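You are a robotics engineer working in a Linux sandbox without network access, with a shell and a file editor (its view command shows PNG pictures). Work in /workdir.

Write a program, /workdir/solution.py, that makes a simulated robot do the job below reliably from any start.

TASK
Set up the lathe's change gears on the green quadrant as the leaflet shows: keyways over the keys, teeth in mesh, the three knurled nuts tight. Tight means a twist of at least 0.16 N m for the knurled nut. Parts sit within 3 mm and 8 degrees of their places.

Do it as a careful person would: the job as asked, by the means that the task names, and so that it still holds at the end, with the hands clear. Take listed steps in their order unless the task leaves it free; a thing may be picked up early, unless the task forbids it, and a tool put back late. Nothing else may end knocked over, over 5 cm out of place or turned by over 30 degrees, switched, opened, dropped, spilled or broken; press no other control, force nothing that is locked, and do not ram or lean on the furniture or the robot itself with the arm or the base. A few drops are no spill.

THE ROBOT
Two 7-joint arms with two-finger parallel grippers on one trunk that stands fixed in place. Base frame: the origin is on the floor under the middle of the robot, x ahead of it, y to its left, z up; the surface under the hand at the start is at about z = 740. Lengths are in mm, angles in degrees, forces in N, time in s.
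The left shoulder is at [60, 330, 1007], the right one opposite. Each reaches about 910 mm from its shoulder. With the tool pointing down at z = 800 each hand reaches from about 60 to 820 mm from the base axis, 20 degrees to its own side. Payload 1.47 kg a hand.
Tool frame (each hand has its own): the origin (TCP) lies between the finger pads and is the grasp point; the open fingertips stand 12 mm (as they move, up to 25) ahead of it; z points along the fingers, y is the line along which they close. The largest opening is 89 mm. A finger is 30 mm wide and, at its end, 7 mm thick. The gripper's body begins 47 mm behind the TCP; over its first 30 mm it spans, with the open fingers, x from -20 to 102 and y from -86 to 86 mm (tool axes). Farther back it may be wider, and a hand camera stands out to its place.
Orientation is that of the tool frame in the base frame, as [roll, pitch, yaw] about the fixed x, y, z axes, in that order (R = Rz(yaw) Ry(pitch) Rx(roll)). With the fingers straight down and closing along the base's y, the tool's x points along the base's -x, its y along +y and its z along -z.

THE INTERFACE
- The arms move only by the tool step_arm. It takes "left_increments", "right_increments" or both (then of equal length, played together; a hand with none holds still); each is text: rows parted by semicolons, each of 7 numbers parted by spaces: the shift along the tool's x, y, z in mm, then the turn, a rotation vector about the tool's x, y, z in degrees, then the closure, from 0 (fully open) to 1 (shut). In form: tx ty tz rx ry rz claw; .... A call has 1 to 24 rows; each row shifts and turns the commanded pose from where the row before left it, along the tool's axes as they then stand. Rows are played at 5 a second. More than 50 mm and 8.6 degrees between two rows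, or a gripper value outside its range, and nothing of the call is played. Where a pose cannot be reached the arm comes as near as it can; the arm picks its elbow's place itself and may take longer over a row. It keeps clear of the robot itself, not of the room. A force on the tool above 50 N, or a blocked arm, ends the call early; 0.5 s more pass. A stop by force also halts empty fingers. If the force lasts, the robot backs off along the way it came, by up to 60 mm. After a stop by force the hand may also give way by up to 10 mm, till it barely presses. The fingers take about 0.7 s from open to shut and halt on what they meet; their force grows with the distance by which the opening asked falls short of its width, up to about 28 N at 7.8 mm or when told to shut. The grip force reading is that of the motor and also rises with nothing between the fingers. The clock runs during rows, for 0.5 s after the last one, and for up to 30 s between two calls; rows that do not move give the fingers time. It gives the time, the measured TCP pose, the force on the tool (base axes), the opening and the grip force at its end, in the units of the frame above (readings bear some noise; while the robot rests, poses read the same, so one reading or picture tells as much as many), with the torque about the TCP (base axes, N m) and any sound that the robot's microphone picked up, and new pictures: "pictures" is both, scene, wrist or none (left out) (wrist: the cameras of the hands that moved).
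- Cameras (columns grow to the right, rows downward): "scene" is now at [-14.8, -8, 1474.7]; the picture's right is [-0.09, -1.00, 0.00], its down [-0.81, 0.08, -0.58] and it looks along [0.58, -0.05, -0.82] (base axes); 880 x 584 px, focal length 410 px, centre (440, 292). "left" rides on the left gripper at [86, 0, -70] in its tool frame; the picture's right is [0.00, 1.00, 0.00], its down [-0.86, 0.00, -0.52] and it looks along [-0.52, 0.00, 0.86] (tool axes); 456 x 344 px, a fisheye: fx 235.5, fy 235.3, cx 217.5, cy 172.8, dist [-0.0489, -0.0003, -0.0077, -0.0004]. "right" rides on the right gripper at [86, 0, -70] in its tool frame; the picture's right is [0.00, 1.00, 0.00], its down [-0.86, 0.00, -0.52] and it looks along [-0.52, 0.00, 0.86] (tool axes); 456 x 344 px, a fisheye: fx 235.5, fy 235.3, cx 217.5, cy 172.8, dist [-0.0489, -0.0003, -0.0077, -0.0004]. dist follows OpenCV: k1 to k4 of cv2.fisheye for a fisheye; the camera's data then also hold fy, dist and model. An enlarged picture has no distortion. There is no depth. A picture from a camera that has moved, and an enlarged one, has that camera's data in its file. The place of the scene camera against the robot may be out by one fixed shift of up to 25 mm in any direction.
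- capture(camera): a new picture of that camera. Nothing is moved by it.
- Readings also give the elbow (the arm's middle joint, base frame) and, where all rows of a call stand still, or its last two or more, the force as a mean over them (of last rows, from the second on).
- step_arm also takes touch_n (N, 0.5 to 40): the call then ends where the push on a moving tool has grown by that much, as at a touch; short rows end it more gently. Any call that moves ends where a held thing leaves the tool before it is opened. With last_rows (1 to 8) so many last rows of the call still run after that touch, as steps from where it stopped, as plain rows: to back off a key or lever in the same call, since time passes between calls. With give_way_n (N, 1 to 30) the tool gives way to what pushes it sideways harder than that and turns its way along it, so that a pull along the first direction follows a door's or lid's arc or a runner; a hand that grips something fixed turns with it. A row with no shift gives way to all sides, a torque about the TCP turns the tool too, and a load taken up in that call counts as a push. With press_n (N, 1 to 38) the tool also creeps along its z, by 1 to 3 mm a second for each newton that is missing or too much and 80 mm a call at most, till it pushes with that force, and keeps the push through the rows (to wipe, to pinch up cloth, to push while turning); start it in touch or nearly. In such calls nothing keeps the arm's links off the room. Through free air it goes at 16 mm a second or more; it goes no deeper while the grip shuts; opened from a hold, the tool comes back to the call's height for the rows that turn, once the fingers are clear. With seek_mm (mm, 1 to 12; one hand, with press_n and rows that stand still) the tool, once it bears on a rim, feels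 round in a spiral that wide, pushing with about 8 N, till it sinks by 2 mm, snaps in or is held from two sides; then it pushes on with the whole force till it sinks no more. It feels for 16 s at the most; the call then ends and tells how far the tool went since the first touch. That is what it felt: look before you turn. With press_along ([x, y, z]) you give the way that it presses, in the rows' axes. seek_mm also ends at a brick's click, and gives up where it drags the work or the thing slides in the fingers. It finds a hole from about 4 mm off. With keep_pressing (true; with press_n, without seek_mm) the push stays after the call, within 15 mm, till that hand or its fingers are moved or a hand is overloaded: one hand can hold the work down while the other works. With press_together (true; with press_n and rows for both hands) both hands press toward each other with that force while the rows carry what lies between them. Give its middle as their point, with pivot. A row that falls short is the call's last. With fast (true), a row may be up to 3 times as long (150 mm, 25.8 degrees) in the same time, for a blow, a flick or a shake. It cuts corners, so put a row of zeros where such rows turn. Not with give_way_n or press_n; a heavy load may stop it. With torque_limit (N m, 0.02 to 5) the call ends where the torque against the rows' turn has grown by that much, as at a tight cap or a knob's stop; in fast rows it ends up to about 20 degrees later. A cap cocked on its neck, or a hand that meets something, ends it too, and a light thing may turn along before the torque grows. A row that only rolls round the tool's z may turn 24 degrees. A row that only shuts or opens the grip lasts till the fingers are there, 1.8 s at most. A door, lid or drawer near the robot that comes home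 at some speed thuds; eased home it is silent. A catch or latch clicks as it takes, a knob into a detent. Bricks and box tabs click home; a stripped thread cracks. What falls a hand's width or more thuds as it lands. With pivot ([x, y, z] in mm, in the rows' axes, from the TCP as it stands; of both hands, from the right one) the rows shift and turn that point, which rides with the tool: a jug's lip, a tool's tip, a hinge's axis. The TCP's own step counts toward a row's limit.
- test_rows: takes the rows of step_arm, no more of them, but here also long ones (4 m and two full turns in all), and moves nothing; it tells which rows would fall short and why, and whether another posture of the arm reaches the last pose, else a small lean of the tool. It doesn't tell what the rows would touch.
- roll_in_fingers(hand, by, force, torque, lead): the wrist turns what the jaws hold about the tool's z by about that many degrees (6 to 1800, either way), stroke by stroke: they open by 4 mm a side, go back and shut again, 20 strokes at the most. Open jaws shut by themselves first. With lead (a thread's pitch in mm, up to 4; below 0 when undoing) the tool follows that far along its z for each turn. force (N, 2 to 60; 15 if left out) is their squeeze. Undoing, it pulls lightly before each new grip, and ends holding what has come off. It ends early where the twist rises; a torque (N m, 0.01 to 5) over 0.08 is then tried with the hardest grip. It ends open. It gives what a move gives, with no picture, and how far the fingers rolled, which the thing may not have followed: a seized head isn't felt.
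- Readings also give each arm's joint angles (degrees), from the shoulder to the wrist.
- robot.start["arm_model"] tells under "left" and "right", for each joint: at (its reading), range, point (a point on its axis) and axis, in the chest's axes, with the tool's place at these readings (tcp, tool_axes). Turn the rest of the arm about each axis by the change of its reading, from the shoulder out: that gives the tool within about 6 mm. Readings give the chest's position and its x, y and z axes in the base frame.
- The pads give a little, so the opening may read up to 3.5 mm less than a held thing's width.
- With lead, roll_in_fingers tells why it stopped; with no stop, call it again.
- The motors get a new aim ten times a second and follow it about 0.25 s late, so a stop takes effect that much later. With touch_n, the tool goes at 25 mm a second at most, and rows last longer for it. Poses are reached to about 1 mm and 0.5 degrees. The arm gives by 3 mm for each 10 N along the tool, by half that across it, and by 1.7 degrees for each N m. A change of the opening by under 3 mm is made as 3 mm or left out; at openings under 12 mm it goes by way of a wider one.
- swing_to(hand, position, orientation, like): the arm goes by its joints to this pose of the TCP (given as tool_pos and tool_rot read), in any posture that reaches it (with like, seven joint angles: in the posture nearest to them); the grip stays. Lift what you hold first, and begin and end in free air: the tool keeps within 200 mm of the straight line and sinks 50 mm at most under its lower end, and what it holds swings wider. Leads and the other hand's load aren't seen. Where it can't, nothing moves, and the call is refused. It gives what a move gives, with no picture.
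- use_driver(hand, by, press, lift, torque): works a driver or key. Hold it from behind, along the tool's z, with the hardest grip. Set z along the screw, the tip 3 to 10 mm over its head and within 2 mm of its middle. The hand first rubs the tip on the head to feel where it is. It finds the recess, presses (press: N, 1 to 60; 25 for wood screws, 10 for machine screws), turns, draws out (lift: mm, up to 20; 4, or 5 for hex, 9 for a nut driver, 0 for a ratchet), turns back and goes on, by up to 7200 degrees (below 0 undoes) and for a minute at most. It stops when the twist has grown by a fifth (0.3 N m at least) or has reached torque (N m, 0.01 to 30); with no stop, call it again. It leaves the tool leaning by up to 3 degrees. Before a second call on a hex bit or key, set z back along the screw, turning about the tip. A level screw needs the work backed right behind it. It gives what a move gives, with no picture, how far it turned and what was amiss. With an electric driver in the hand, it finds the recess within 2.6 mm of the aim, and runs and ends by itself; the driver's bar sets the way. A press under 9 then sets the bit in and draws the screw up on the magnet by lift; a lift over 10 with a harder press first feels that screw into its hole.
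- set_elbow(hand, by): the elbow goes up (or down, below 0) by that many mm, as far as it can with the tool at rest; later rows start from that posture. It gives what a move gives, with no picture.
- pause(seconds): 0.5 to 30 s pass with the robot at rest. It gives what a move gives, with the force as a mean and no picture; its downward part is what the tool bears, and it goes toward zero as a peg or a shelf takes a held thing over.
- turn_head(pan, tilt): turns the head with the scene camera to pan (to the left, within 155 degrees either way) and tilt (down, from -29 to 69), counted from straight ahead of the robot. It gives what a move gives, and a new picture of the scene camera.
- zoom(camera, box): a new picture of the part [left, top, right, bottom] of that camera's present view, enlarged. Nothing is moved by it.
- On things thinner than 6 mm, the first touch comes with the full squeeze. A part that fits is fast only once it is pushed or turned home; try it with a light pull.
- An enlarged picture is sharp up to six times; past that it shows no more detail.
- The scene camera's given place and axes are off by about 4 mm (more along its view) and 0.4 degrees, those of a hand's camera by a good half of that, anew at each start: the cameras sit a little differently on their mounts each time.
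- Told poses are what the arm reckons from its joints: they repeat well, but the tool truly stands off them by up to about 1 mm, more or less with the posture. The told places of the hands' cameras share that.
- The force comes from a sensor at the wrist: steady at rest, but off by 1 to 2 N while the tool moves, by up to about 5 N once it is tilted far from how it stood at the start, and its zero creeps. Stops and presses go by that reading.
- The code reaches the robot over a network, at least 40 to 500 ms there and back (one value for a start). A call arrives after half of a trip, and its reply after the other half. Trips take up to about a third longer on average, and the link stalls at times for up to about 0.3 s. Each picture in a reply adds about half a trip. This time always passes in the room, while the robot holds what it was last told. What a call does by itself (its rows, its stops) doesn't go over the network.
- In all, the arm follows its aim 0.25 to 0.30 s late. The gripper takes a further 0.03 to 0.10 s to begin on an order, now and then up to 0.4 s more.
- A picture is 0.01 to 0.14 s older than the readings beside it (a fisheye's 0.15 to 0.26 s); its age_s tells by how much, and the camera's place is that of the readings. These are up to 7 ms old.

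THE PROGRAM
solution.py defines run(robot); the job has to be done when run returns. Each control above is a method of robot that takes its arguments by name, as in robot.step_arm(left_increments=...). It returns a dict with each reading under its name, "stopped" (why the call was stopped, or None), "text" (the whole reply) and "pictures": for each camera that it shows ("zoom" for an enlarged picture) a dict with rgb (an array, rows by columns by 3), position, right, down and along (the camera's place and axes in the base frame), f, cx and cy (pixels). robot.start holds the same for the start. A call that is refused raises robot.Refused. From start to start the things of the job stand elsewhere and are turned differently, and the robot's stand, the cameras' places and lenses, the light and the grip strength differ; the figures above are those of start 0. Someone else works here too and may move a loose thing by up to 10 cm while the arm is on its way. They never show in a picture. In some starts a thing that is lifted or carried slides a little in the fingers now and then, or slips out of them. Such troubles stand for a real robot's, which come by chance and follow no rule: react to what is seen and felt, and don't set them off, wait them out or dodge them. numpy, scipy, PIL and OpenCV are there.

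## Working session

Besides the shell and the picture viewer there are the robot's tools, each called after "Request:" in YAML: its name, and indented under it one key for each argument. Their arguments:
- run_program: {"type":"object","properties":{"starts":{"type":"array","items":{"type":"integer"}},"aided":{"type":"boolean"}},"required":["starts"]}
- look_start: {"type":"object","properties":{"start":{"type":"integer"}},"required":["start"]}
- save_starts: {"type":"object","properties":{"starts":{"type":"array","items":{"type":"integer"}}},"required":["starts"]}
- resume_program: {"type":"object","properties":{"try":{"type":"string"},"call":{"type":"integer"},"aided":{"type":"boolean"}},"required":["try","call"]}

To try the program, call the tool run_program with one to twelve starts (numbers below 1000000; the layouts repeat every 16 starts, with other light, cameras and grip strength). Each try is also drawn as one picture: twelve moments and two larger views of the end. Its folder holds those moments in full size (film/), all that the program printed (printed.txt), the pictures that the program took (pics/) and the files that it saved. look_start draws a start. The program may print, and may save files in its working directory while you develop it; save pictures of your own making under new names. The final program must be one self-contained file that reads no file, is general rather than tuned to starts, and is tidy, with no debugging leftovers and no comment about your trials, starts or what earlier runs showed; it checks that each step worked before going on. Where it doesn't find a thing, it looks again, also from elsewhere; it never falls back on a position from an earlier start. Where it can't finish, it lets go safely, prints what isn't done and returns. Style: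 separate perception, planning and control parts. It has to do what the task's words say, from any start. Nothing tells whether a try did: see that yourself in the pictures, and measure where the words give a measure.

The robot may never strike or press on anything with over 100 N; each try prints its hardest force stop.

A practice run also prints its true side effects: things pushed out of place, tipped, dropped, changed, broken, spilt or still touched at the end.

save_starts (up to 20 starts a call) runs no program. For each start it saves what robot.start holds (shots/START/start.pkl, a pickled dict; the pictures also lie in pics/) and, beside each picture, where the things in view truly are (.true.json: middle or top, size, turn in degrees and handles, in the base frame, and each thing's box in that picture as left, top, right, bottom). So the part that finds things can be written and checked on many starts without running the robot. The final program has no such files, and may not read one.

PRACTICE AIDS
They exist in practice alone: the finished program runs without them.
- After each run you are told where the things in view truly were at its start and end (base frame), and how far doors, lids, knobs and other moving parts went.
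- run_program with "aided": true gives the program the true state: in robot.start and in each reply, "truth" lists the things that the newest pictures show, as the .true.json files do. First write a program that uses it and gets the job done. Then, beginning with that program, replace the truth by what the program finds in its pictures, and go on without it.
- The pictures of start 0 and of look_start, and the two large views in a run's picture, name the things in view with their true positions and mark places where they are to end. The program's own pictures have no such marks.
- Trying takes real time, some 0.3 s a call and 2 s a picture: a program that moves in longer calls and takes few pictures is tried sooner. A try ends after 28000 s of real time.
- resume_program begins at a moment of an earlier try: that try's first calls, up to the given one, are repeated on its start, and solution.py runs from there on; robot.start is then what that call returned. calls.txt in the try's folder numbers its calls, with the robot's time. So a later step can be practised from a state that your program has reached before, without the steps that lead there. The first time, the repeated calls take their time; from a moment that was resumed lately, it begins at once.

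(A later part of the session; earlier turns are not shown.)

View /workdir/my/sheet0.png

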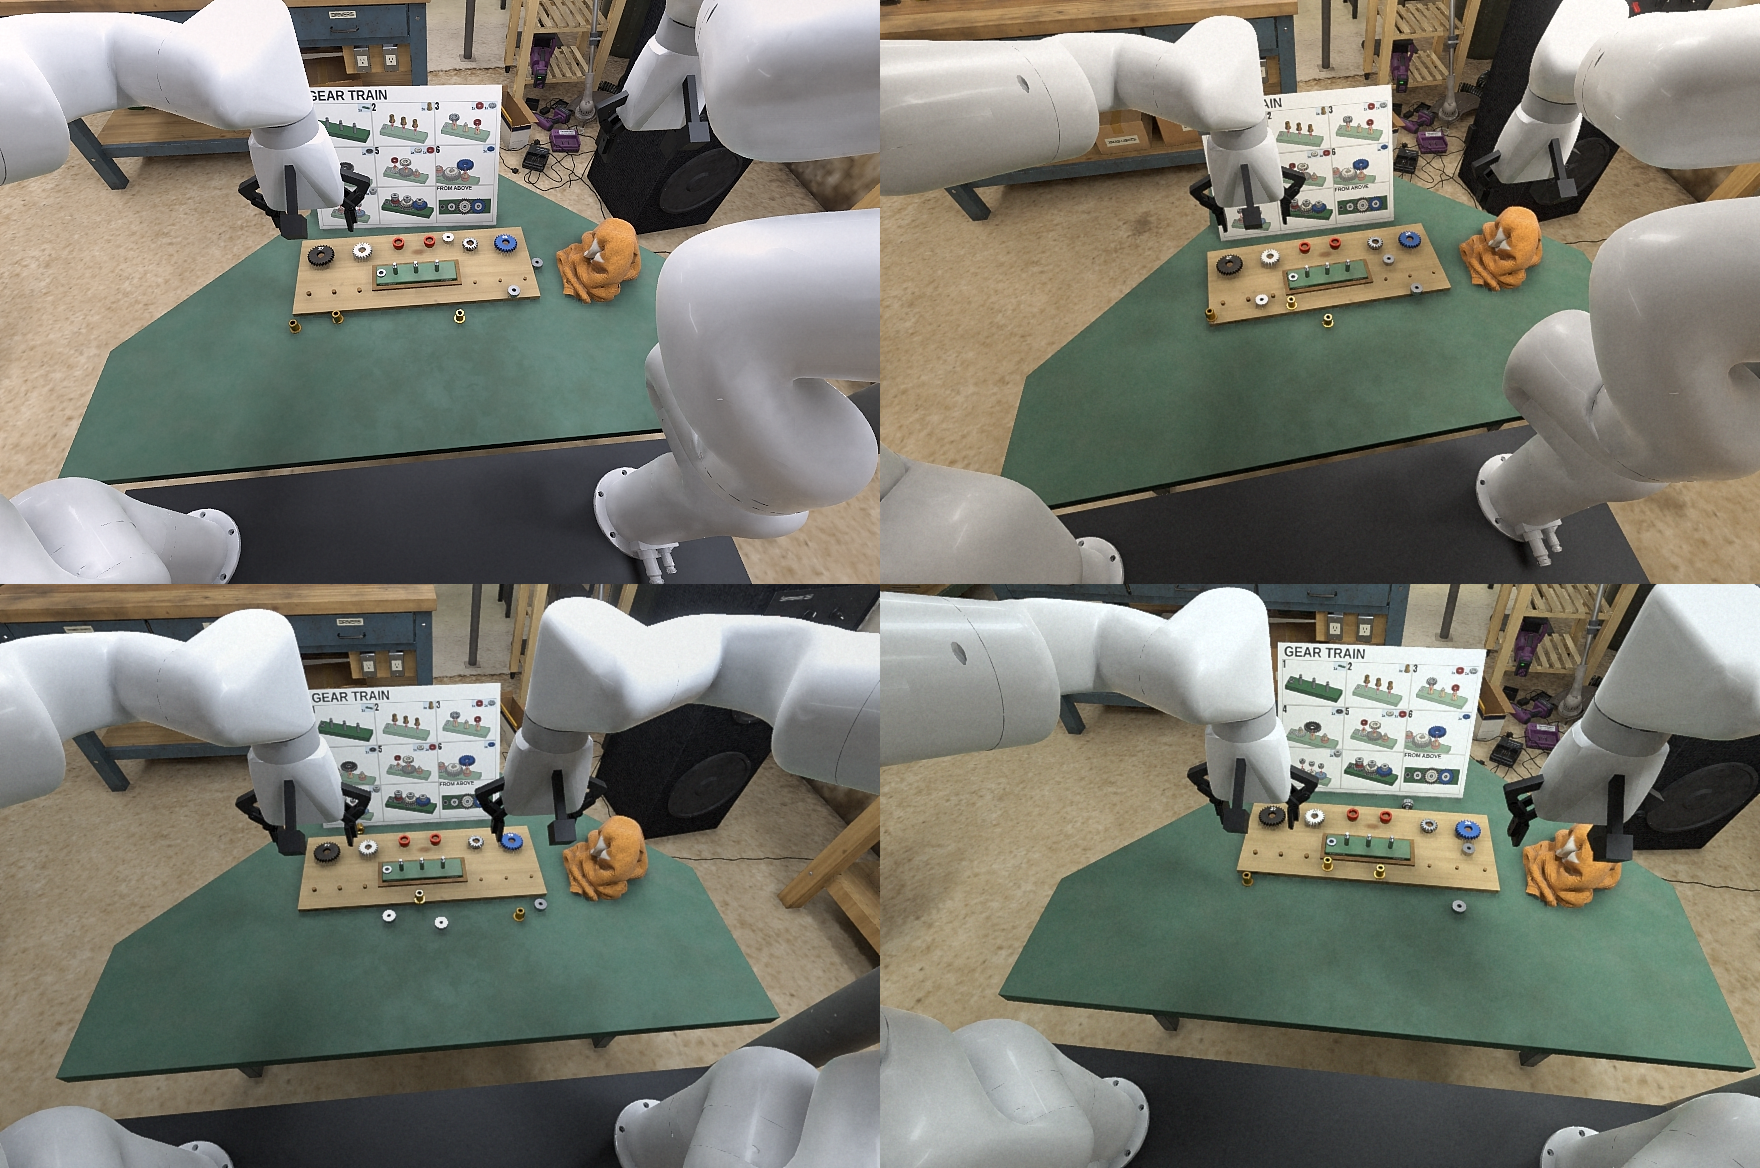

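```bash
cd /workdir; tail -n +92 /tmp/o.txt | grep -v -E "gear \[|collar"; for s in $(seq 0 15); do python3 -c "
import pickle
d=pickle.load(open('shots/$s/start.pkl','rb'))
print($s,d['left_tool_pos'],d['left_tool_rot'],d['right_tool_pos'],d['right_tool_rot'],d['chest position'],d['chest axes'][0],d['head pan, tilt'],d['left_joint angles'],d['right_joint angles'], d['pictures']['scene']['position'],d['pictures']['scene']['f'],d['pictures']['left']['f'])"; done
```

```text
   orange t-shirt [584.0, -422.0, 777.0] None None None 
--- 4
   keyed bush [497.0, -44.0, 752.0] [22.0, 22.0, 24.0] -102.0 0 
   keyed bush [543.0, 185.0, 766.0] [22.0, 22.0, 24.0] -132.0 0 
   keyed bush [487.0, -187.0, 752.0] [22.0, 22.0, 24.0] 77.0 0 
   knurled nut [493.0, -293.0, 747.0] [25.0, 25.0, 15.0] -67.0 0 
   knurled nut [574.0, -259.0, 761.0] [25.0, 25.0, 15.0] -117.0 0 
   knurled nut [475.0, -237.0, 747.0] [25.0, 25.0, 15.0] 45.0 0 
   gear quadrant [590.0, -20.0, 777.0] [170.0, 48.0, 46.0] -90.0 0 
   change gears kit board [615.0, -20.0, 752.0] [510.0, 200.0, 25.0] -90.0 0 
   orange t-shirt [584.0, -422.0, 777.0] None None None 
   gear train leaflet [874.0, 1.0, 873.0] [420.0, 193.0, 265.0] -90.0 0 
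--- 5
   keyed bush [712.0, 129.0, 766.0] [22.0, 22.0, 24.0] 51.0 0 
   keyed bush [499.0, -97.0, 752.0] [22.0, 22.0, 24.0] 7.0 0 
   keyed bush [482.0, -34.0, 752.0] [22.0, 22.0, 24.0] 101.0 0 
   knurled nut [516.0, 14.0, 761.0] [25.0, 25.0, 15.0] 90.0 0 
   knurled nut [466.0, -143.0, 747.0] [25.0, 25.0, 15.0] 92.0 0 
   knurled nut [706.0, -163.0, 761.0] [25.0, 25.0, 15.0] 104.0 0 
   gear quadrant [590.0, -20.0, 777.0] [170.0, 48.0, 46.0] -90.0 0 
   orange t-shirt [584.0, -422.0, 777.0] None None None 
   change gears kit board [615.0, -20.0, 752.0] [510.0, 200.0, 25.0] -90.0 0 
--- 6
   keyed bush [526.0, 190.0, 766.0] [22.0, 22.0, 24.0] -131.0 0 
   keyed bush [496.0, 148.0, 752.0] [22.0, 22.0, 24.0] 82.0 0 
   keyed bush [483.0, 93.0, 752.0] [22.0, 22.0, 24.0] 71.0 0 
   knurled nut [694.0, -290.0, 747.0] [25.0, 25.0, 15.0] 1.0 0 
   knurled nut [498.0, -104.0, 747.0] [25.0, 25.0, 15.0] 81.0 0 
   knurled nut [483.0, -218.0, 747.0] [25.0, 25.0, 15.0] 37.0 0 
   orange t-shirt [584.0, -422.0, 777.0] None None None 
   gear quadrant [590.0, -20.0, 777.0] [170.0, 48.0, 46.0] -90.0 0 
   change gears kit board [615.0, -20.0, 752.0] [510.0, 200.0, 25.0] -90.0 0 
--- 7
   keyed bush [414.0, 181.0, 752.0] [22.0, 22.0, 24.0] 104.0 0 
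   keyed bush [415.0, -82.0, 752.0] [22.0, 22.0, 24.0] 18.0 0 
   keyed bush [697.0, 139.0, 749.0] [22.0, 22.0, 24.0] 118.0 98 
   knurled nut [452.0, -30.0, 750.0] [25.0, 25.0, 15.0] 59.0 19 
   knurled nut [436.0, 32.0, 747.0] [25.0, 25.0, 15.0] -125.0 0 
   knurled nut [436.0, -279.0, 747.0] [25.0, 25.0, 15.0] -80.0 0 
   gear quadrant [540.0, -20.0, 777.0] [170.0, 48.0, 46.0] -90.0 0 
   change gears kit board [565.0, -20.0, 752.0] [510.0, 200.0, 25.0] -90.0 0 
   orange t-shirt [534.0, -422.0, 777.0] None None None 
   gear train leaflet [812.0, 0.0, 873.0] [420.0, 193.0, 265.0] -90.0 0 
--- 8
   keyed bush [484.0, -171.0, 749.0] [22.0, 22.0, 24.0] 97.0 98 
   keyed bush [469.0, -229.0, 752.0] [22.0, 22.0, 24.0] 104.0 0 
   keyed bush [710.0, 61.0, 766.0] [22.0, 22.0, 24.0] -178.0 0 
   knurled nut [540.0, -306.0, 761.0] [25.0, 25.0, 15.0] 132.0 0 
   knurled nut [706.0, -211.0, 761.0] [25.0, 25.0, 15.0] 8.0 0 
   knurled nut [485.0, -375.0, 747.0] [25.0, 25.0, 15.0] -136.0 0 
   gear quadrant [590.0, -120.0, 777.0] [170.0, 48.0, 46.0] -90.0 0 
   change gears kit board [615.0, -120.0, 752.0] [510.0, 200.0, 25.0] -90.0 0 
   orange t-shirt [584.0, -522.0, 777.0] None None None 
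--- 9
   keyed bush [516.0, -40.0, 766.0] [22.0, 22.0, 24.0] -151.0 0 
   keyed bush [489.0, 83.0, 749.0] [22.0, 22.0, 24.0] -82.0 99 
   keyed bush [749.0, -251.0, 750.0] [22.0, 22.0, 24.0] 80.0 99 
   knurled nut [484.0, -357.0, 747.0] [25.0, 25.0, 15.0] -130.0 0 
   knurled nut [566.0, -260.0, 761.0] [25.0, 25.0, 15.0] 14.0 0 
   knurled nut [755.0, -348.0, 747.0] [25.0, 25.0, 15.0] 62.0 180 
   gear quadrant [590.0, -120.0, 777.0] [170.0, 48.0, 46.0] -90.0 0 
   change gears kit board [615.0, -120.0, 752.0] [510.0, 200.0, 25.0] -90.0 0 
   orange t-shirt [584.0, -522.0, 777.0] None None None 
--- 10
   keyed bush [485.0, -15.0, 766.0] [22.0, 22.0, 24.0] -96.0 0 
   keyed bush [552.0, 141.0, 766.0] [22.0, 22.0, 24.0] -86.0 0 
   keyed bush [441.0, 94.0, 752.0] [22.0, 22.0, 24.0] 5.0 0 
   knurled nut [549.0, -189.0, 761.0] [25.0, 25.0, 15.0] -64.0 0 
   knurled nut [412.0, -98.0, 747.0] [25.0, 25.0, 15.0] 124.0 0 
   knurled nut [453.0, -349.0, 747.0] [25.0, 25.0, 15.0] -108.0 0 
   gear quadrant [540.0, -70.0, 777.0] [170.0, 48.0, 46.0] -90.0 0 
   orange t-shirt [534.0, -472.0, 777.0] None None None 
   change gears kit board [565.0, -70.0, 752.0] [510.0, 200.0, 25.0] -90.0 0 
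--- 11
   keyed bush [583.0, 110.0, 766.0] [22.0, 22.0, 24.0] -17.0 0 
   keyed bush [523.0, 39.0, 766.0] [22.0, 22.0, 24.0] -77.0 0 
   keyed bush [470.0, -219.0, 752.0] [22.0, 22.0, 24.0] 128.0 0 
   knurled nut [589.0, -366.0, 761.0] [25.0, 25.0, 15.0] -84.0 0 
   knurled nut [538.0, -115.0, 761.0] [25.0, 25.0, 15.0] 87.0 0 
   knurled nut [516.0, -69.0, 761.0] [25.0, 25.0, 15.0] 65.0 0 
   gear quadrant [590.0, -120.0, 777.0] [170.0, 48.0, 46.0] -90.0 0 
   orange t-shirt [584.0, -522.0, 777.0] None None None 
   change gears kit board [615.0, -120.0, 752.0] [510.0, 200.0, 25.0] -90.0 0 
--- 12
   keyed bush [545.0, -48.0, 752.0] [22.0, 22.0, 24.0] 161.0 0 
   keyed bush [571.0, 71.0, 766.0] [22.0, 22.0, 24.0] 16.0 0 
   keyed bush [586.0, 21.0, 766.0] [22.0, 22.0, 24.0] 78.0 0 
   knurled nut [552.0, -249.0, 747.0] [25.0, 25.0, 15.0] 161.0 0 
   knurled nut [787.0, -158.0, 752.0] [25.0, 25.0, 15.0] 95.0 90 
   knurled nut [549.0, -332.0, 747.0] [25.0, 25.0, 15.0] -136.0 0 
   gear quadrant [640.0, -70.0, 777.0] [170.0, 48.0, 46.0] -90.0 0 
   orange t-shirt [634.0, -472.0, 777.0] None None None 
   change gears kit board [665.0, -70.0, 752.0] [510.0, 200.0, 25.0] -90.0 0 
--- 13
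   keyed bush [523.0, 220.0, 752.0] [22.0, 22.0, 24.0] -110.0 0 
   keyed bush [528.0, 128.0, 752.0] [22.0, 22.0, 24.0] -11.0 0 
   keyed bush [542.0, 30.0, 749.0] [22.0, 22.0, 24.0] -100.0 99 
   knurled nut [529.0, -181.0, 747.0] [25.0, 25.0, 15.0] 123.0 0 
   knurled nut [779.0, -104.0, 752.0] [25.0, 25.0, 15.0] 100.0 58 
   knurled nut [579.0, -301.0, 747.0] [25.0, 25.0, 15.0] 174.0 0 
   gear quadrant [640.0, -20.0, 777.0] [170.0, 48.0, 46.0] -90.0 0 
   orange t-shirt [634.0, -422.0, 777.0] None None None 
--- 14
   keyed bush [541.0, 80.0, 766.0] [22.0, 22.0, 24.0] -56.0 0 
   keyed bush [709.0, -7.0, 766.0] [22.0, 22.0, 24.0] 149.0 0 
   keyed bush [526.0, 8.0, 766.0] [22.0, 22.0, 24.0] 104.0 0 
   knurled nut [501.0, -129.0, 752.0] [25.0, 25.0, 15.0] 91.0 90 
   knurled nut [484.0, -399.0, 747.0] [25.0, 25.0, 15.0] 75.0 0 
   knurled nut [729.0, -269.0, 753.0] [25.0, 25.0, 15.0] 83.0 90 
   orange t-shirt [584.0, -522.0, 777.0] None None None 
   gear quadrant [590.0, -120.0, 777.0] [170.0, 48.0, 46.0] -90.0 0 
   change gears kit board [615.0, -120.0, 752.0] [510.0, 200.0, 25.0] -90.0 0 
--- 15
   keyed bush [483.0, 40.0, 752.0] [22.0, 22.0, 24.0] -26.0 0 
   keyed bush [685.0, -99.0, 766.0] [22.0, 22.0, 24.0] -100.0 0 
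   keyed bush [745.0, 121.0, 749.0] [22.0, 22.0, 24.0] 82.0 99 
   knurled nut [530.0, -65.0, 761.0] [25.0, 25.0, 15.0] -60.0 0 
   knurled nut [702.0, -318.0, 747.0] [25.0, 25.0, 15.0] 130.0 180 
   knurled nut [519.0, -248.0, 761.0] [25.0, 25.0, 15.0] -111.0 0 
   orange t-shirt [584.0, -422.0, 777.0] None None None 
   gear quadrant [590.0, -20.0, 777.0] [170.0, 48.0, 46.0] -90.0 0 
   change gears kit board [615.0, -20.0, 752.0] [510.0, 200.0, 25.0] -90.0 0 
0 [446.9, 120.8, 1021.2] [180.0, 0.0, 180.0] [502.1, -364.5, 1078.1] [180.0, 0.0, 180.0] [0.0, -0.1, 1006.7] [1.0, -0.0002, 0.0] [-5.3, 54.6] [41.9, -7.6, -12.7, 116.0, -1.8, 71.4, -150.1] [-87.3, -25.5, 67.3, 105.2, 23.5, 85.6, 155.9] [ -14.8   -8.  1474.7] 410.4 235.5
1 [492.6, 11.5, 994.7] [-179.9, 0.1, -180.0] [458.4, -411.9, 1003.1] [180.0, 0.1, -180.0] [0.1, 0.0, 1007.1] [1.0, 0.0, 0.0] [-10.2, 52.6] [18.8, 12.6, 19.7, 97.5, -4.5, 70.5, -140.5] [-68.3, -21.9, 49.7, 124.5, 17.6, 70.9, 153.3] [ -12.9  -16.  1477.9] 422.4 235.5
2 [443.3, 133.0, 1028.4] [179.9, -0.1, 179.9] [429.0, -174.5, 1036.5] [-180.0, 0.0, 180.0] [0.0, 0.1, 1007.0] [1.0, -0.0002, 0.0] [-4.6, 50.8] [52.1, -9.9, -23.0, 116.6, -4.1, 72.7, -149.5] [46.2, -16.4, -20.5, 121.2, -5.9, 74.2, -151.9] [  -9.4   -7.5 1480.7] 430.7 235.5
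3 [437.6, 150.9, 994.3] [180.0, 0.0, -180.0] [397.1, -237.3, 1036.6] [-180.0, -0.1, -180.0] [-0.0, -0.1, 1006.9] [1.0, 0.0, 0.0] [5.8, 53.1] [39.6, -11.1, -13.2, 124.0, -2.8, 66.9, -152.3] [34.6, -26.3, -15.7, 129.6, -7.1, 76.0, -157.8] [ -12.7    9.1 1477.1] 449.2 235.5
4 [461.3, 36.8, 973.4] [-180.0, 0.0, -180.0] [388.6, -250.9, 1074.0] [179.9, 0.0, 179.9] [0.1, -0.0, 1006.8] [1.0, 0.0, 0.0] [-1.3, 52.0] [26.7, 5.1, 9.8, 110.0, -0.9, 65.0, -143.1] [35.2, -28.8, -16.5, 125.1, -7.9, 82.8, -158.3] [ -10.8   -2.  1478.9] 387.6 235.5
5 [377.4, 104.8, 1063.4] [180.0, 0.0, 180.0] [418.7, -197.6, 1080.3] [-180.0, 0.0, -180.0] [0.2, -0.1, 1006.9] [1.0, -0.0002, 0.0] [1.2, 50.9] [44.2, -17.7, -7.5, 118.9, -2.3, 78.6, -142.5] [41.1, -19.6, -17.1, 117.1, -5.7, 81.8, -154.3] [  -9.3    1.9 1480.6] 391.0 235.5
6 [370.3, 126.9, 1071.4] [180.0, 0.0, 180.0] [446.1, -271.6, 1023.5] [-179.8, 0.0, 179.8] [-0.1, -0.0, 1006.9] [1.0, -0.0002, 0.0] [-8.0, 52.0] [61.1, -23.0, -22.5, 120.4, -8.7, 81.1, -138.5] [33.1, -18.2, -21.4, 124.8, -7.1, 72.4, -165.0] [ -11.6  -12.7 1478.8] 345.7 235.5
7 [436.8, 152.4, 1022.3] [-180.0, 0.0, 179.9] [417.3, -198.8, 1032.4] [-179.9, -0.1, -179.9] [-0.1, 0.0, 1007.0] [1.0, 0.0, 0.0] [-10.5, 56.0] [39.9, -12.2, -13.4, 120.4, -2.9, 71.5, -152.3] [27.0, -19.0, -5.9, 125.2, -2.1, 73.8, -158.1] [ -17.7  -15.7 1472.6] 406.8 235.5
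8 [460.0, 51.5, 1013.4] [180.0, 0.0, -180.0] [438.5, -478.7, 1101.4] [-180.0, 0.0, -180.0] [0.0, -0.1, 1006.9] [1.0, -0.0002, 0.0] [-8.3, 50.2] [27.5, 1.9, 7.4, 107.1, -0.3, 71.0, -145.0] [-70.7, -19.0, 40.6, 108.8, 12.2, 85.9, 147.4] [  -9.4  -13.6 1481.7] 331.7 235.5
9 [462.5, 20.9, 1011.9] [-180.0, 0.0, -180.0] [362.4, -288.5, 1088.8] [-180.0, 0.2, 179.7] [0.1, -0.1, 1007.1] [1.0, 0.0, 0.0] [-15.9, 52.0] [24.7, 6.0, 13.5, 102.6, -1.5, 71.6, -141.4] [51.4, -40.5, -28.8, 126.4, -18.3, 90.2, -151.1] [ -14.3  -25.1 1478.7] 360.9 235.5
10 [388.0, 53.9, 1096.3] [-179.9, 0.0, 180.0] [389.7, -250.0, 1062.8] [-180.0, 0.1, -180.0] [-0.0, -0.1, 1007.0] [1.0, -0.0002, 0.0] [-8.5, 53.1] [36.2, -9.6, 3.5, 106.0, 0.6, 83.4, -140.5] [40.5, -29.6, -20.6, 126.9, -10.2, 81.2, -156.0] [ -13.1  -13.2 1477.1] 455.3 235.5
11 [462.4, 20.1, 1060.5] [180.0, 0.0, 180.0] [417.5, -357.5, 1051.1] [180.0, 0.0, 180.0] [0.2, 0.0, 1007.0] [1.0, 0.0, 0.0] [-6.7, 51.0] [25.3, 5.8, 13.2, 94.8, -1.3, 79.5, -141.4] [-56.8, -33.1, 40.3, 125.1, 20.9, 81.9, 155.4] [ -10.1  -10.7 1480.4] 331.8 235.5
12 [452.1, 102.6, 1010.3] [180.0, 0.1, -179.9] [408.0, -344.6, 1039.7] [180.0, 0.0, 180.0] [0.1, 0.1, 1007.0] [1.0, -0.0002, 0.0] [-6.4, 47.7] [27.3, -4.6, 2.7, 114.9, 0.2, 69.6, -149.9] [-61.0, -39.0, 43.7, 128.0, 26.0, 83.1, 152.2] [  -5.9  -10.8 1485.8] 364.5 235.5
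13 [380.8, 92.3, 1099.2] [-180.0, 0.0, 180.0] [334.0, -204.5, 1006.8] [-180.0, 0.0, -180.0] [-0.0, 0.1, 1007.1] [1.0, 0.0, 0.0] [-4.5, 48.5] [49.7, -15.4, -11.0, 110.8, -3.0, 84.3, -140.7] [54.6, -38.7, -23.5, 141.1, -15.0, 75.7, -140.4] [  -6.6   -7.5 1484.4] 393.2 235.5
14 [387.1, 59.0, 1102.1] [-179.9, 0.1, -180.0] [437.5, -381.1, 1042.3] [-180.0, -0.1, 180.0] [0.1, -0.1, 1007.2] [1.0, 0.0, 0.0] [-14.1, 48.8] [36.7, -10.2, 2.6, 105.7, 0.5, 84.4, -140.8] [-60.3, -27.6, 42.7, 123.0, 18.7, 78.8, 155.1] [  -9.5  -23.2 1484.1] 402.9 235.5
15 [437.5, 149.0, 1067.7] [-179.9, -0.1, 179.9] [438.6, -304.4, 1008.5] [-180.0, -0.1, -180.0] [-0.0, -0.0, 1007.0] [1.0, -0.0002, 0.0] [-3.4, 50.8] [40.3, -12.1, -13.1, 112.8, -2.7, 79.0, -152.1] [-65.4, -38.0, 54.9, 127.1, 30.9, 78.9, 156.2] [  -9.3   -5.6 1480.8] 348.3 235.5
```

View /workdir/my/sheet1.png

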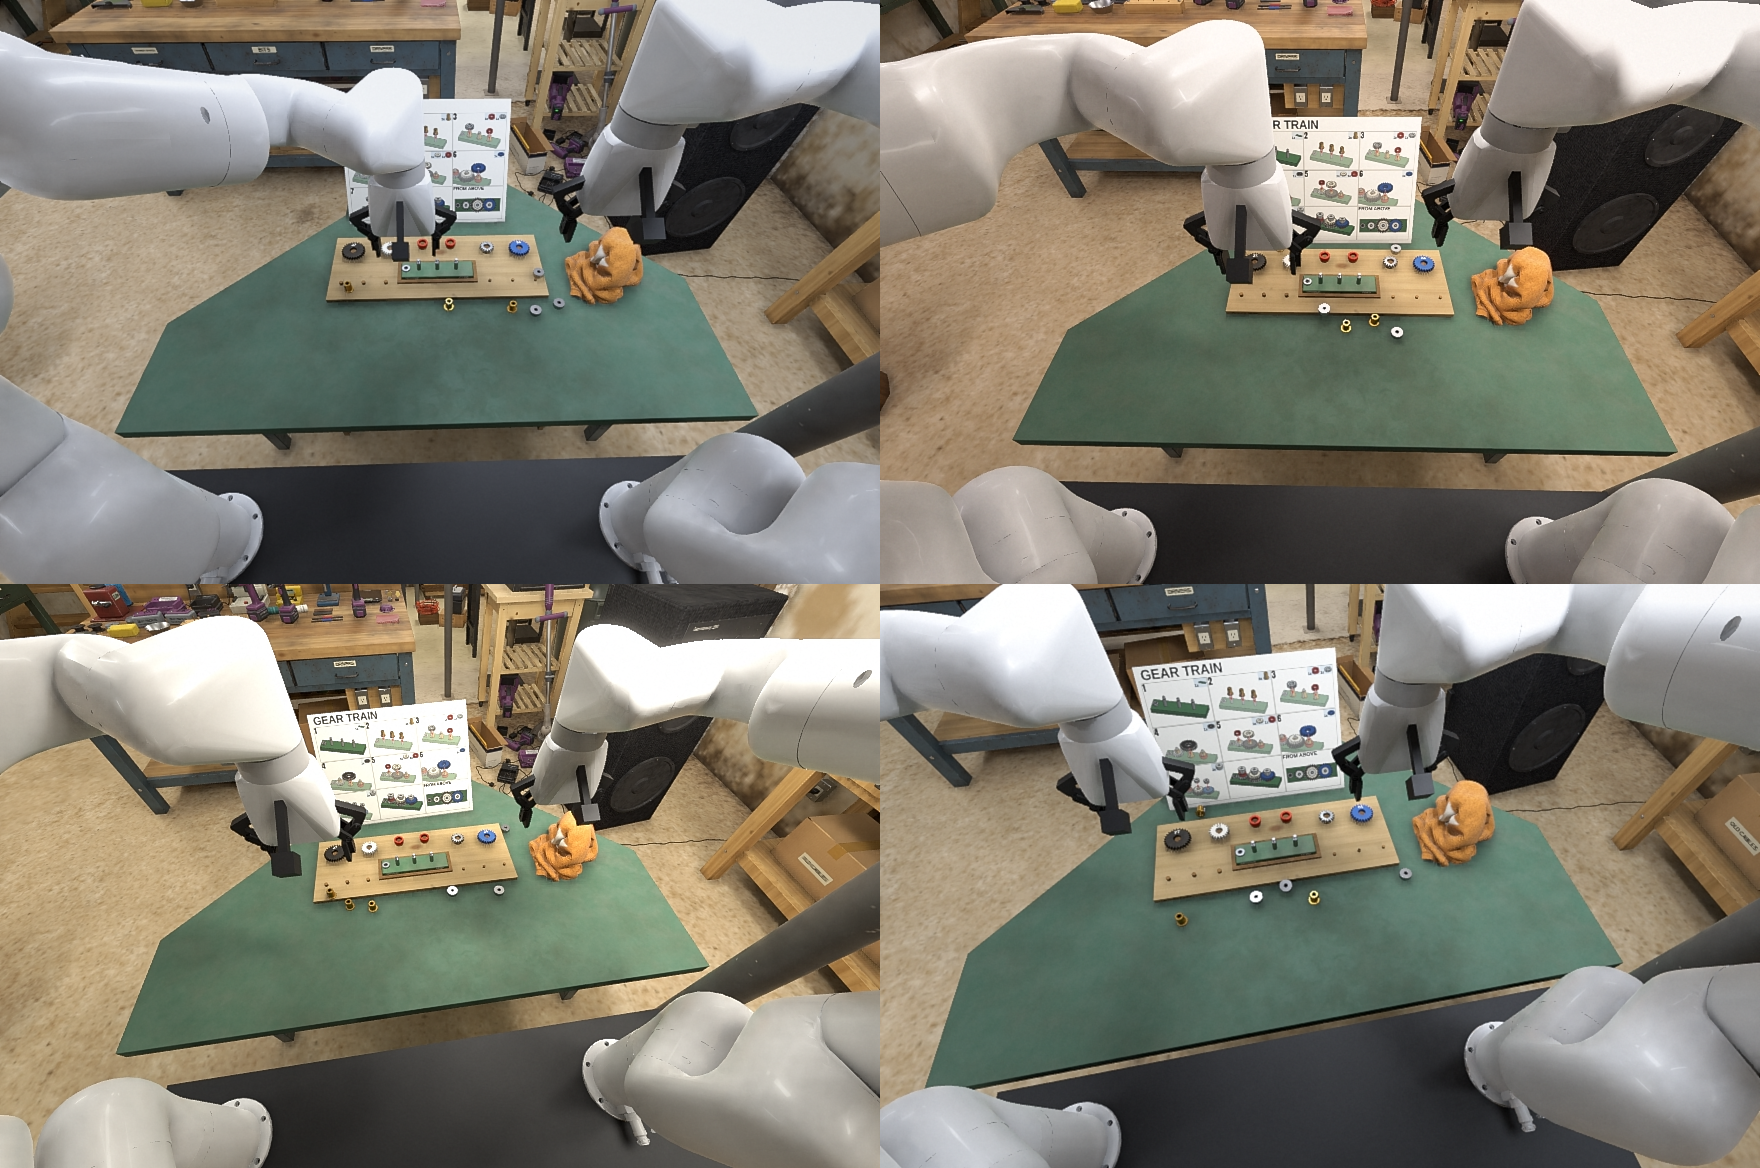

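View /workdir/my/sheet2.png

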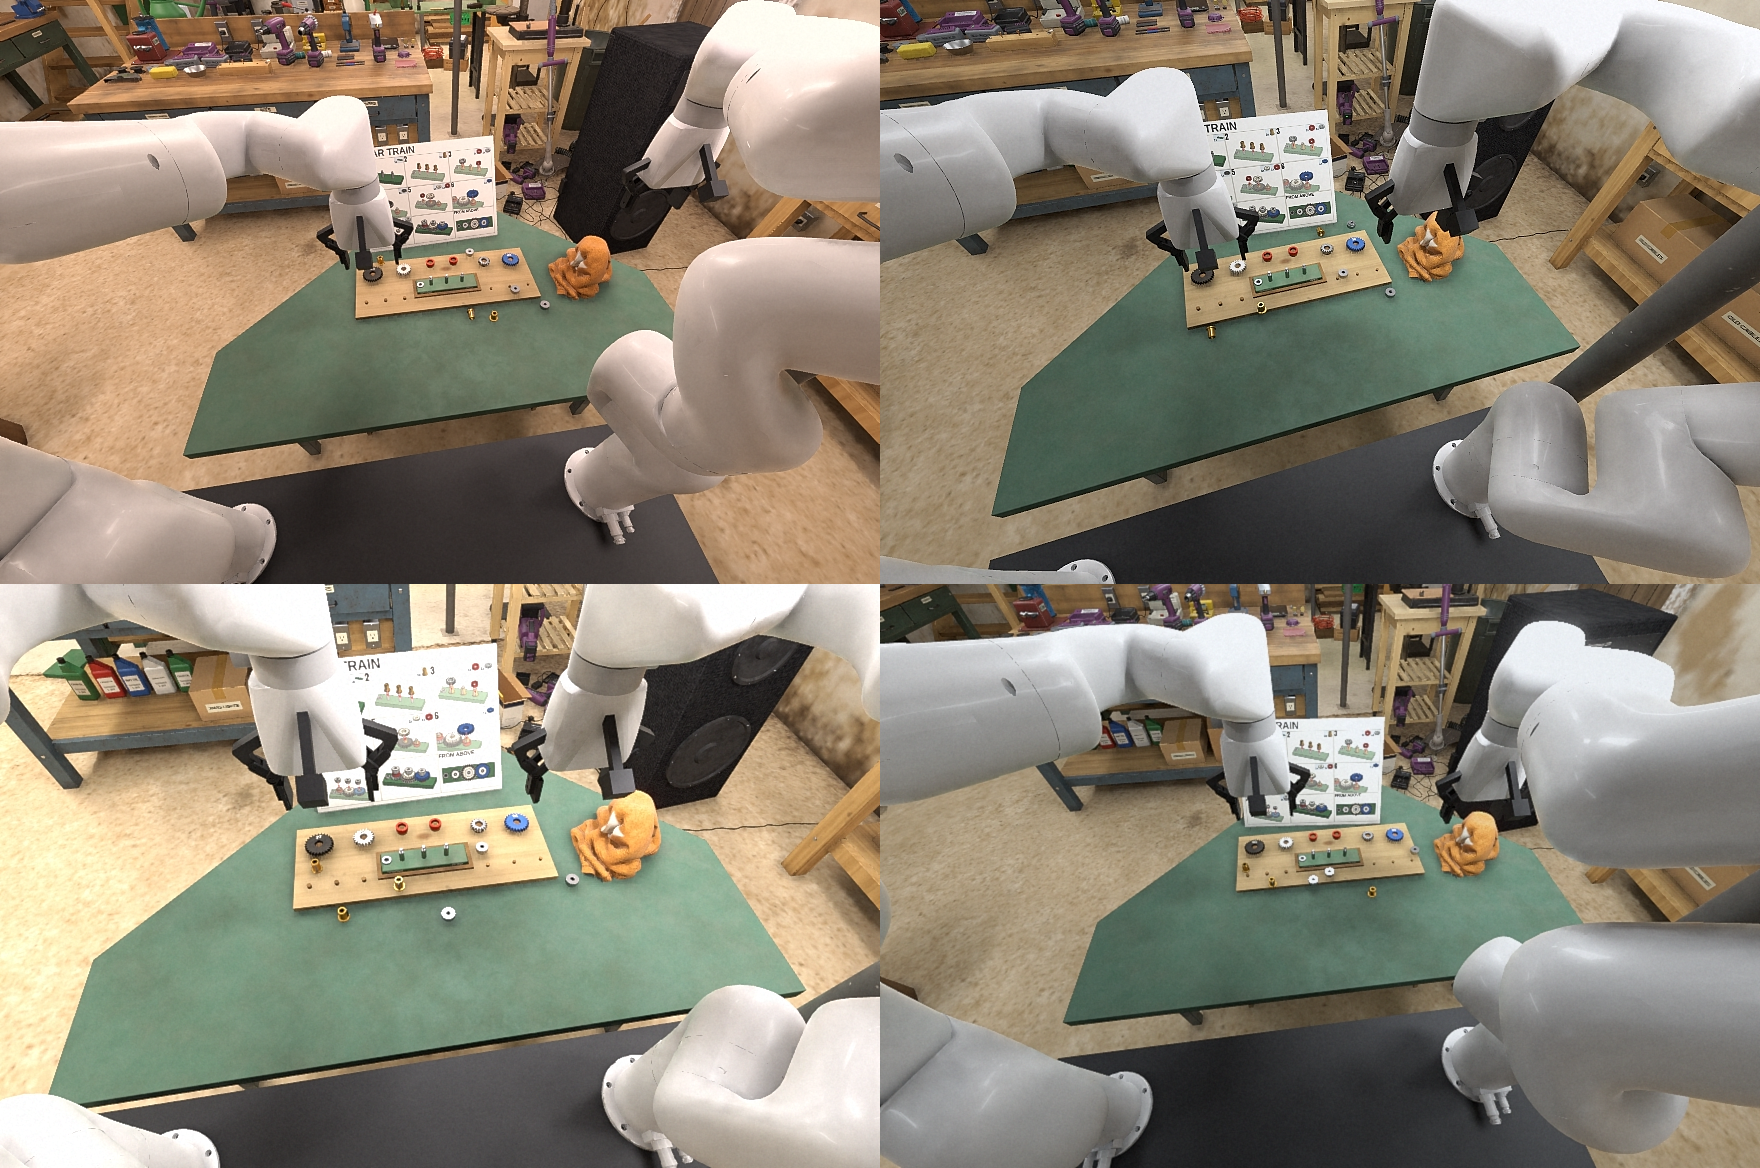

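View /workdir/my/sheet3.png

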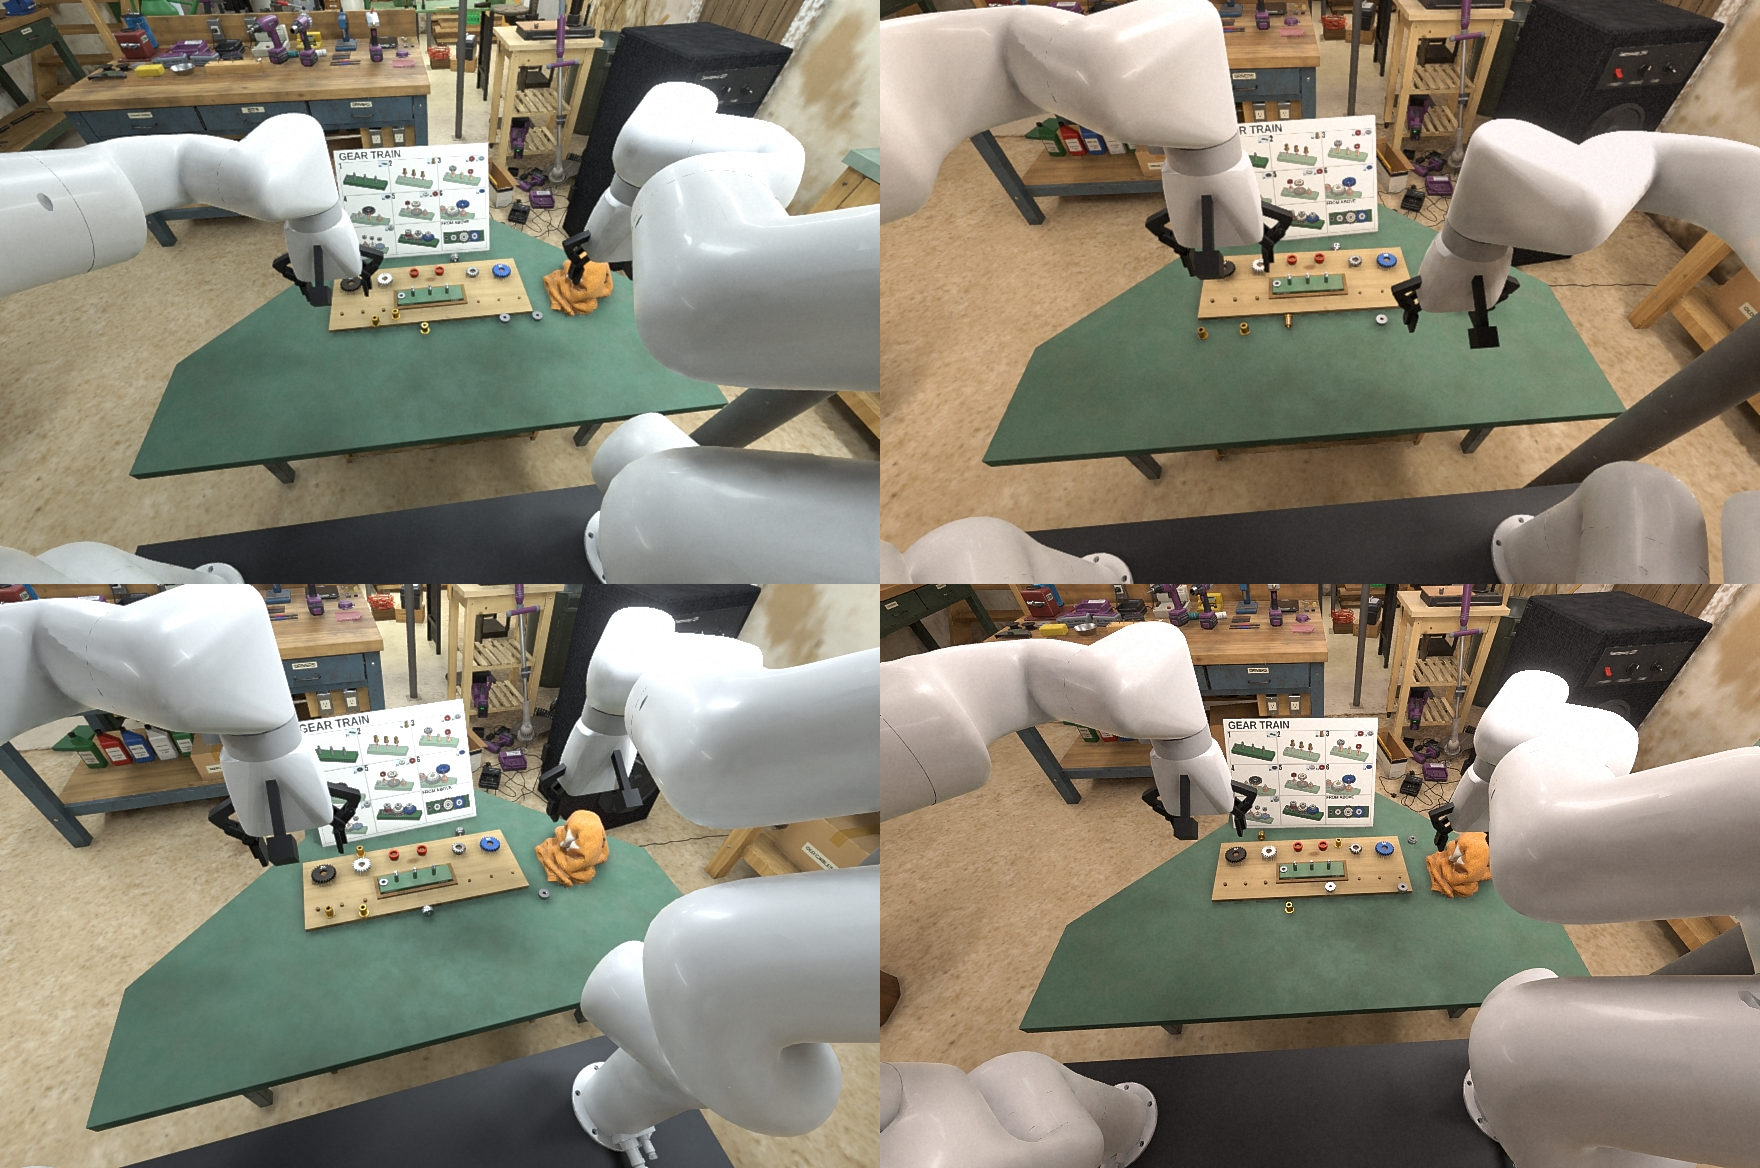

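```bash
cd /workdir; cat > solution.py <<'EOF'
import numpy as np, os
from scipy.spatial.transform import Rotation as Ro
from PIL import Image
def run(robot):
    print(os.getcwd(), os.listdir('.'))
    print(robot.start.keys())
    print([m for m in dir(robot) if not m.startswith('_')])
    r=robot.step_arm(left_increments=";".join(["10 40 0 0 0 0 0"]*6), right_increments=";".join(["10 -30 0 0 0 0 0"]*6), pictures="scene")
    print(r['text'])
    print(r.keys())
    for i,b in enumerate([[395,50,615,220],[395,70,510,150],[500,70,615,150],[395,130,510,215],[500,130,615,215],[430,230,550,310],[350,210,490,310],[500,210,640,340]]):
        r=robot.zoom(camera="scene",box=b)
        print(r['text'], {k:(v if k!='rgb' else v.shape) for k,v in r['pictures']['zoom'].items()})
EOF
```

```text
(no output)
```

Request:
run_program:
  starts: [3]
  aided: true

```text
start 3: the program ran to its end; ended at 6 s after 9 calls; force stops 0; side effects: none; picture: runs/002_start3/film.png
truly, at the start (base frame, mm): keyed bush middle [538.0, 57.0, 766.0], turned 72.0 degrees; keyed bush middle [497.0, 210.0, 752.0], turned 49.0 degrees; keyed bush middle [529.0, -45.0, 766.0], turned 41.0 degrees; small steel gear middle [660.0, -145.0, 766.0], turned -90.0 degrees; large iron gear middle [655.0, 185.0, 766.0], turned -90.0 degrees; white nylon gear middle [660.0, 95.0, 766.0], turned -90.0 degrees; blue nylon gear middle [655.0, -225.0, 766.0], turned -90.0 degrees; spacer collar middle [677.0, 15.0, 766.0], turned -90.0 degrees; spacer collar middle [677.0, -55.0, 766.0], turned -90.0 degrees; knurled nut middle [730.0, -104.0, 752.0], turned 92.0 degrees; knurled nut middle [603.0, -221.0, 761.0], turned 95.0 degrees; knurled nut middle [471.0, -194.0,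 747.0], turned -22.0 degrees; gear quadrant middle [590.0, -20.0, 777.0], turned -90.0 degrees; change gears kit board middle [615.0, -20.0, 752.0], turned -90.0 degrees; orange t-shirt middle [584.0, -422.0, 777.0], its own corners (two of the hem, then the upper outer ends) [[513.0, -421.0, 741.0], [583.0, -408.0, 742.0], [636.0, -511.0, 741.0], [535.0, -347.0, 742.0]], the middle of its top edge [673.0, -433.0, 745.0], 18% lying open
truly, at the end (base frame, mm): keyed bush middle [538.0, 57.0, 766.0], turned 72.0 degrees; keyed bush middle [497.0, 210.0, 752.0], turned 49.0 degrees; keyed bush middle [529.0, -45.0, 766.0], turned 41.0 degrees; small steel gear middle [660.0, -145.0, 766.0], turned -90.0 degrees; large iron gear middle [655.0, 185.0, 766.0], turned -90.0 degrees; white nylon gear middle [660.0, 95.0, 766.0], turned -90.0 degrees; blue nylon gear middle [655.0, -225.0, 766.0], turned -90.0 degrees; spacer collar middle [677.0, 15.0, 766.0], turned -90.0 degrees; spacer collar middle [677.0, -55.0, 766.0], turned -90.0 degrees; knurled nut middle [730.0, -104.0, 752.0], turned 92.0 degrees; knurled nut middle [603.0, -221.0, 761.0], turned 95.0 degrees; knurled nut middle [471.0, -194.0, 747.0], turned -22.0 degrees; orange t-shirt middle [584.0, -422.0, 777.0], its own corners (two of the hem, then the upper outer ends) [[513.0, -421.0, 741.0], [583.0, -408.0, 742.0], [636.0, -511.0, 741.0], [535.0, -347.0, 742.0]], the middle of its top edge [673.0, -433.0, 745.0], 18% lying open
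 'stops so far', 'stopped in row 6 (right hand)', 'truth', 'pictures'])
3.43 times; it has an f, cx and cy of its own {'position': array([ -12.8,    9.1, 1477.1]), 'right': array([ 0.1016, -0.9948,  0.    ]), 'down': array([-0.7958, -0.0813, -0.6001]), 'along': array([ 0.597 ,  0.0609, -0.7999]), 'f': 1543.0, 'cx': 216.7, 'cy': 831.3, 'age_s': 0.12, 'rgb': (584, 880, 3)}
7.30 times; it has an f, cx and cy of its own {'position': array([ -12.7,    9.1, 1477.1]), 'right': array([ 0.1016, -0.9948,  0.    ]), 'down': array([-0.7958, -0.0812, -0.6001]), 'along': array([ 0.597 ,  0.0609, -0.8   ]), 'f': 3278.8, 'cx': 348.8, 'cy': 1620.6, 'age_s': 0.132, 'rgb': (584, 880, 3)}
7.30 times; it has an f, cx and cy of its own {'position': array([ -12.7,    9.1, 1477.1]), 'right': array([ 0.1016, -0.9948,  0.    ]), 'down': array([-0.7958, -0.0812, -0.6001]), 'along': array([ 0.597 ,  0.0609, -0.8   ]), 'f': 3278.8, 'cx': -417.8, 'cy': 1620.6, 'age_s': 0.11, 'rgb': (584, 880, 3)}
6.87 times; it has an f, cx and cy of its own {'position': array([ -12.7,    9.1, 1477.1]), 'right': array([ 0.1016, -0.9948,  0.    ]), 'down': array([-0.7958, -0.0812, -0.6001]), 'along': array([ 0.597 ,  0.0609, -0.8   ]), 'f': 3086.0, 'cx': 354.1, 'cy': 1113.0, 'age_s': 0.122, 'rgb': (584, 880, 3)}
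6.87 times; it has an f, cx and cy of its own {'position': array([ -12.7,    9.1, 1477.1]), 'right': array([ 0.1016, -0.9948,  0.    ]), 'down': array([-0.7958, -0.0812, -0.6001]), 'along': array([ 0.597 ,  0.0609, -0.8   ]), 'f': 3086.0, 'cx': -367.3, 'cy': 1113.0, 'age_s': 0.124, 'rgb': (584, 880, 3)}
7.30 times; it has an f, cx and cy of its own {'position': array([ -12.7,    9.1, 1477.1]), 'right': array([ 0.1016, -0.9948,  0.    ]), 'down': array([-0.7958, -0.0812, -0.6001]), 'along': array([ 0.597 ,  0.0609, -0.8   ]), 'f': 3278.8, 'cx': 75.0, 'cy': 452.6, 'age_s': 0.135, 'rgb': (584, 880, 3)}
5.84 times; it has an f, cx and cy of its own {'position': array([ -12.7,    9.1, 1477.1]), 'right': array([ 0.1016, -0.9948,  0.    ]), 'down': array([-0.7958, -0.0812, -0.6001]), 'along': array([ 0.597 ,  0.0609, -0.8   ]), 'f': 2623.1, 'cx': 556.8, 'cy': 478.9, 'age_s': 0.114, 'rgb': (584, 880, 3)}
4.49 times; it has an f, cx and cy of its own {'position': array([ -12.7,    9.1, 1477.1]), 'right': array([ 0.1016, -0.9948,  0.    ]), 'down': array([-0.7958, -0.0812, -0.6001]), 'along': array([ 0.597 ,  0.0609, -0.8   ]), 'f': 2017.7, 'cx': -144.0, 'cy': 368.4, 'age_s': 0.125, 'rgb': (584, 880, 3)}
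```

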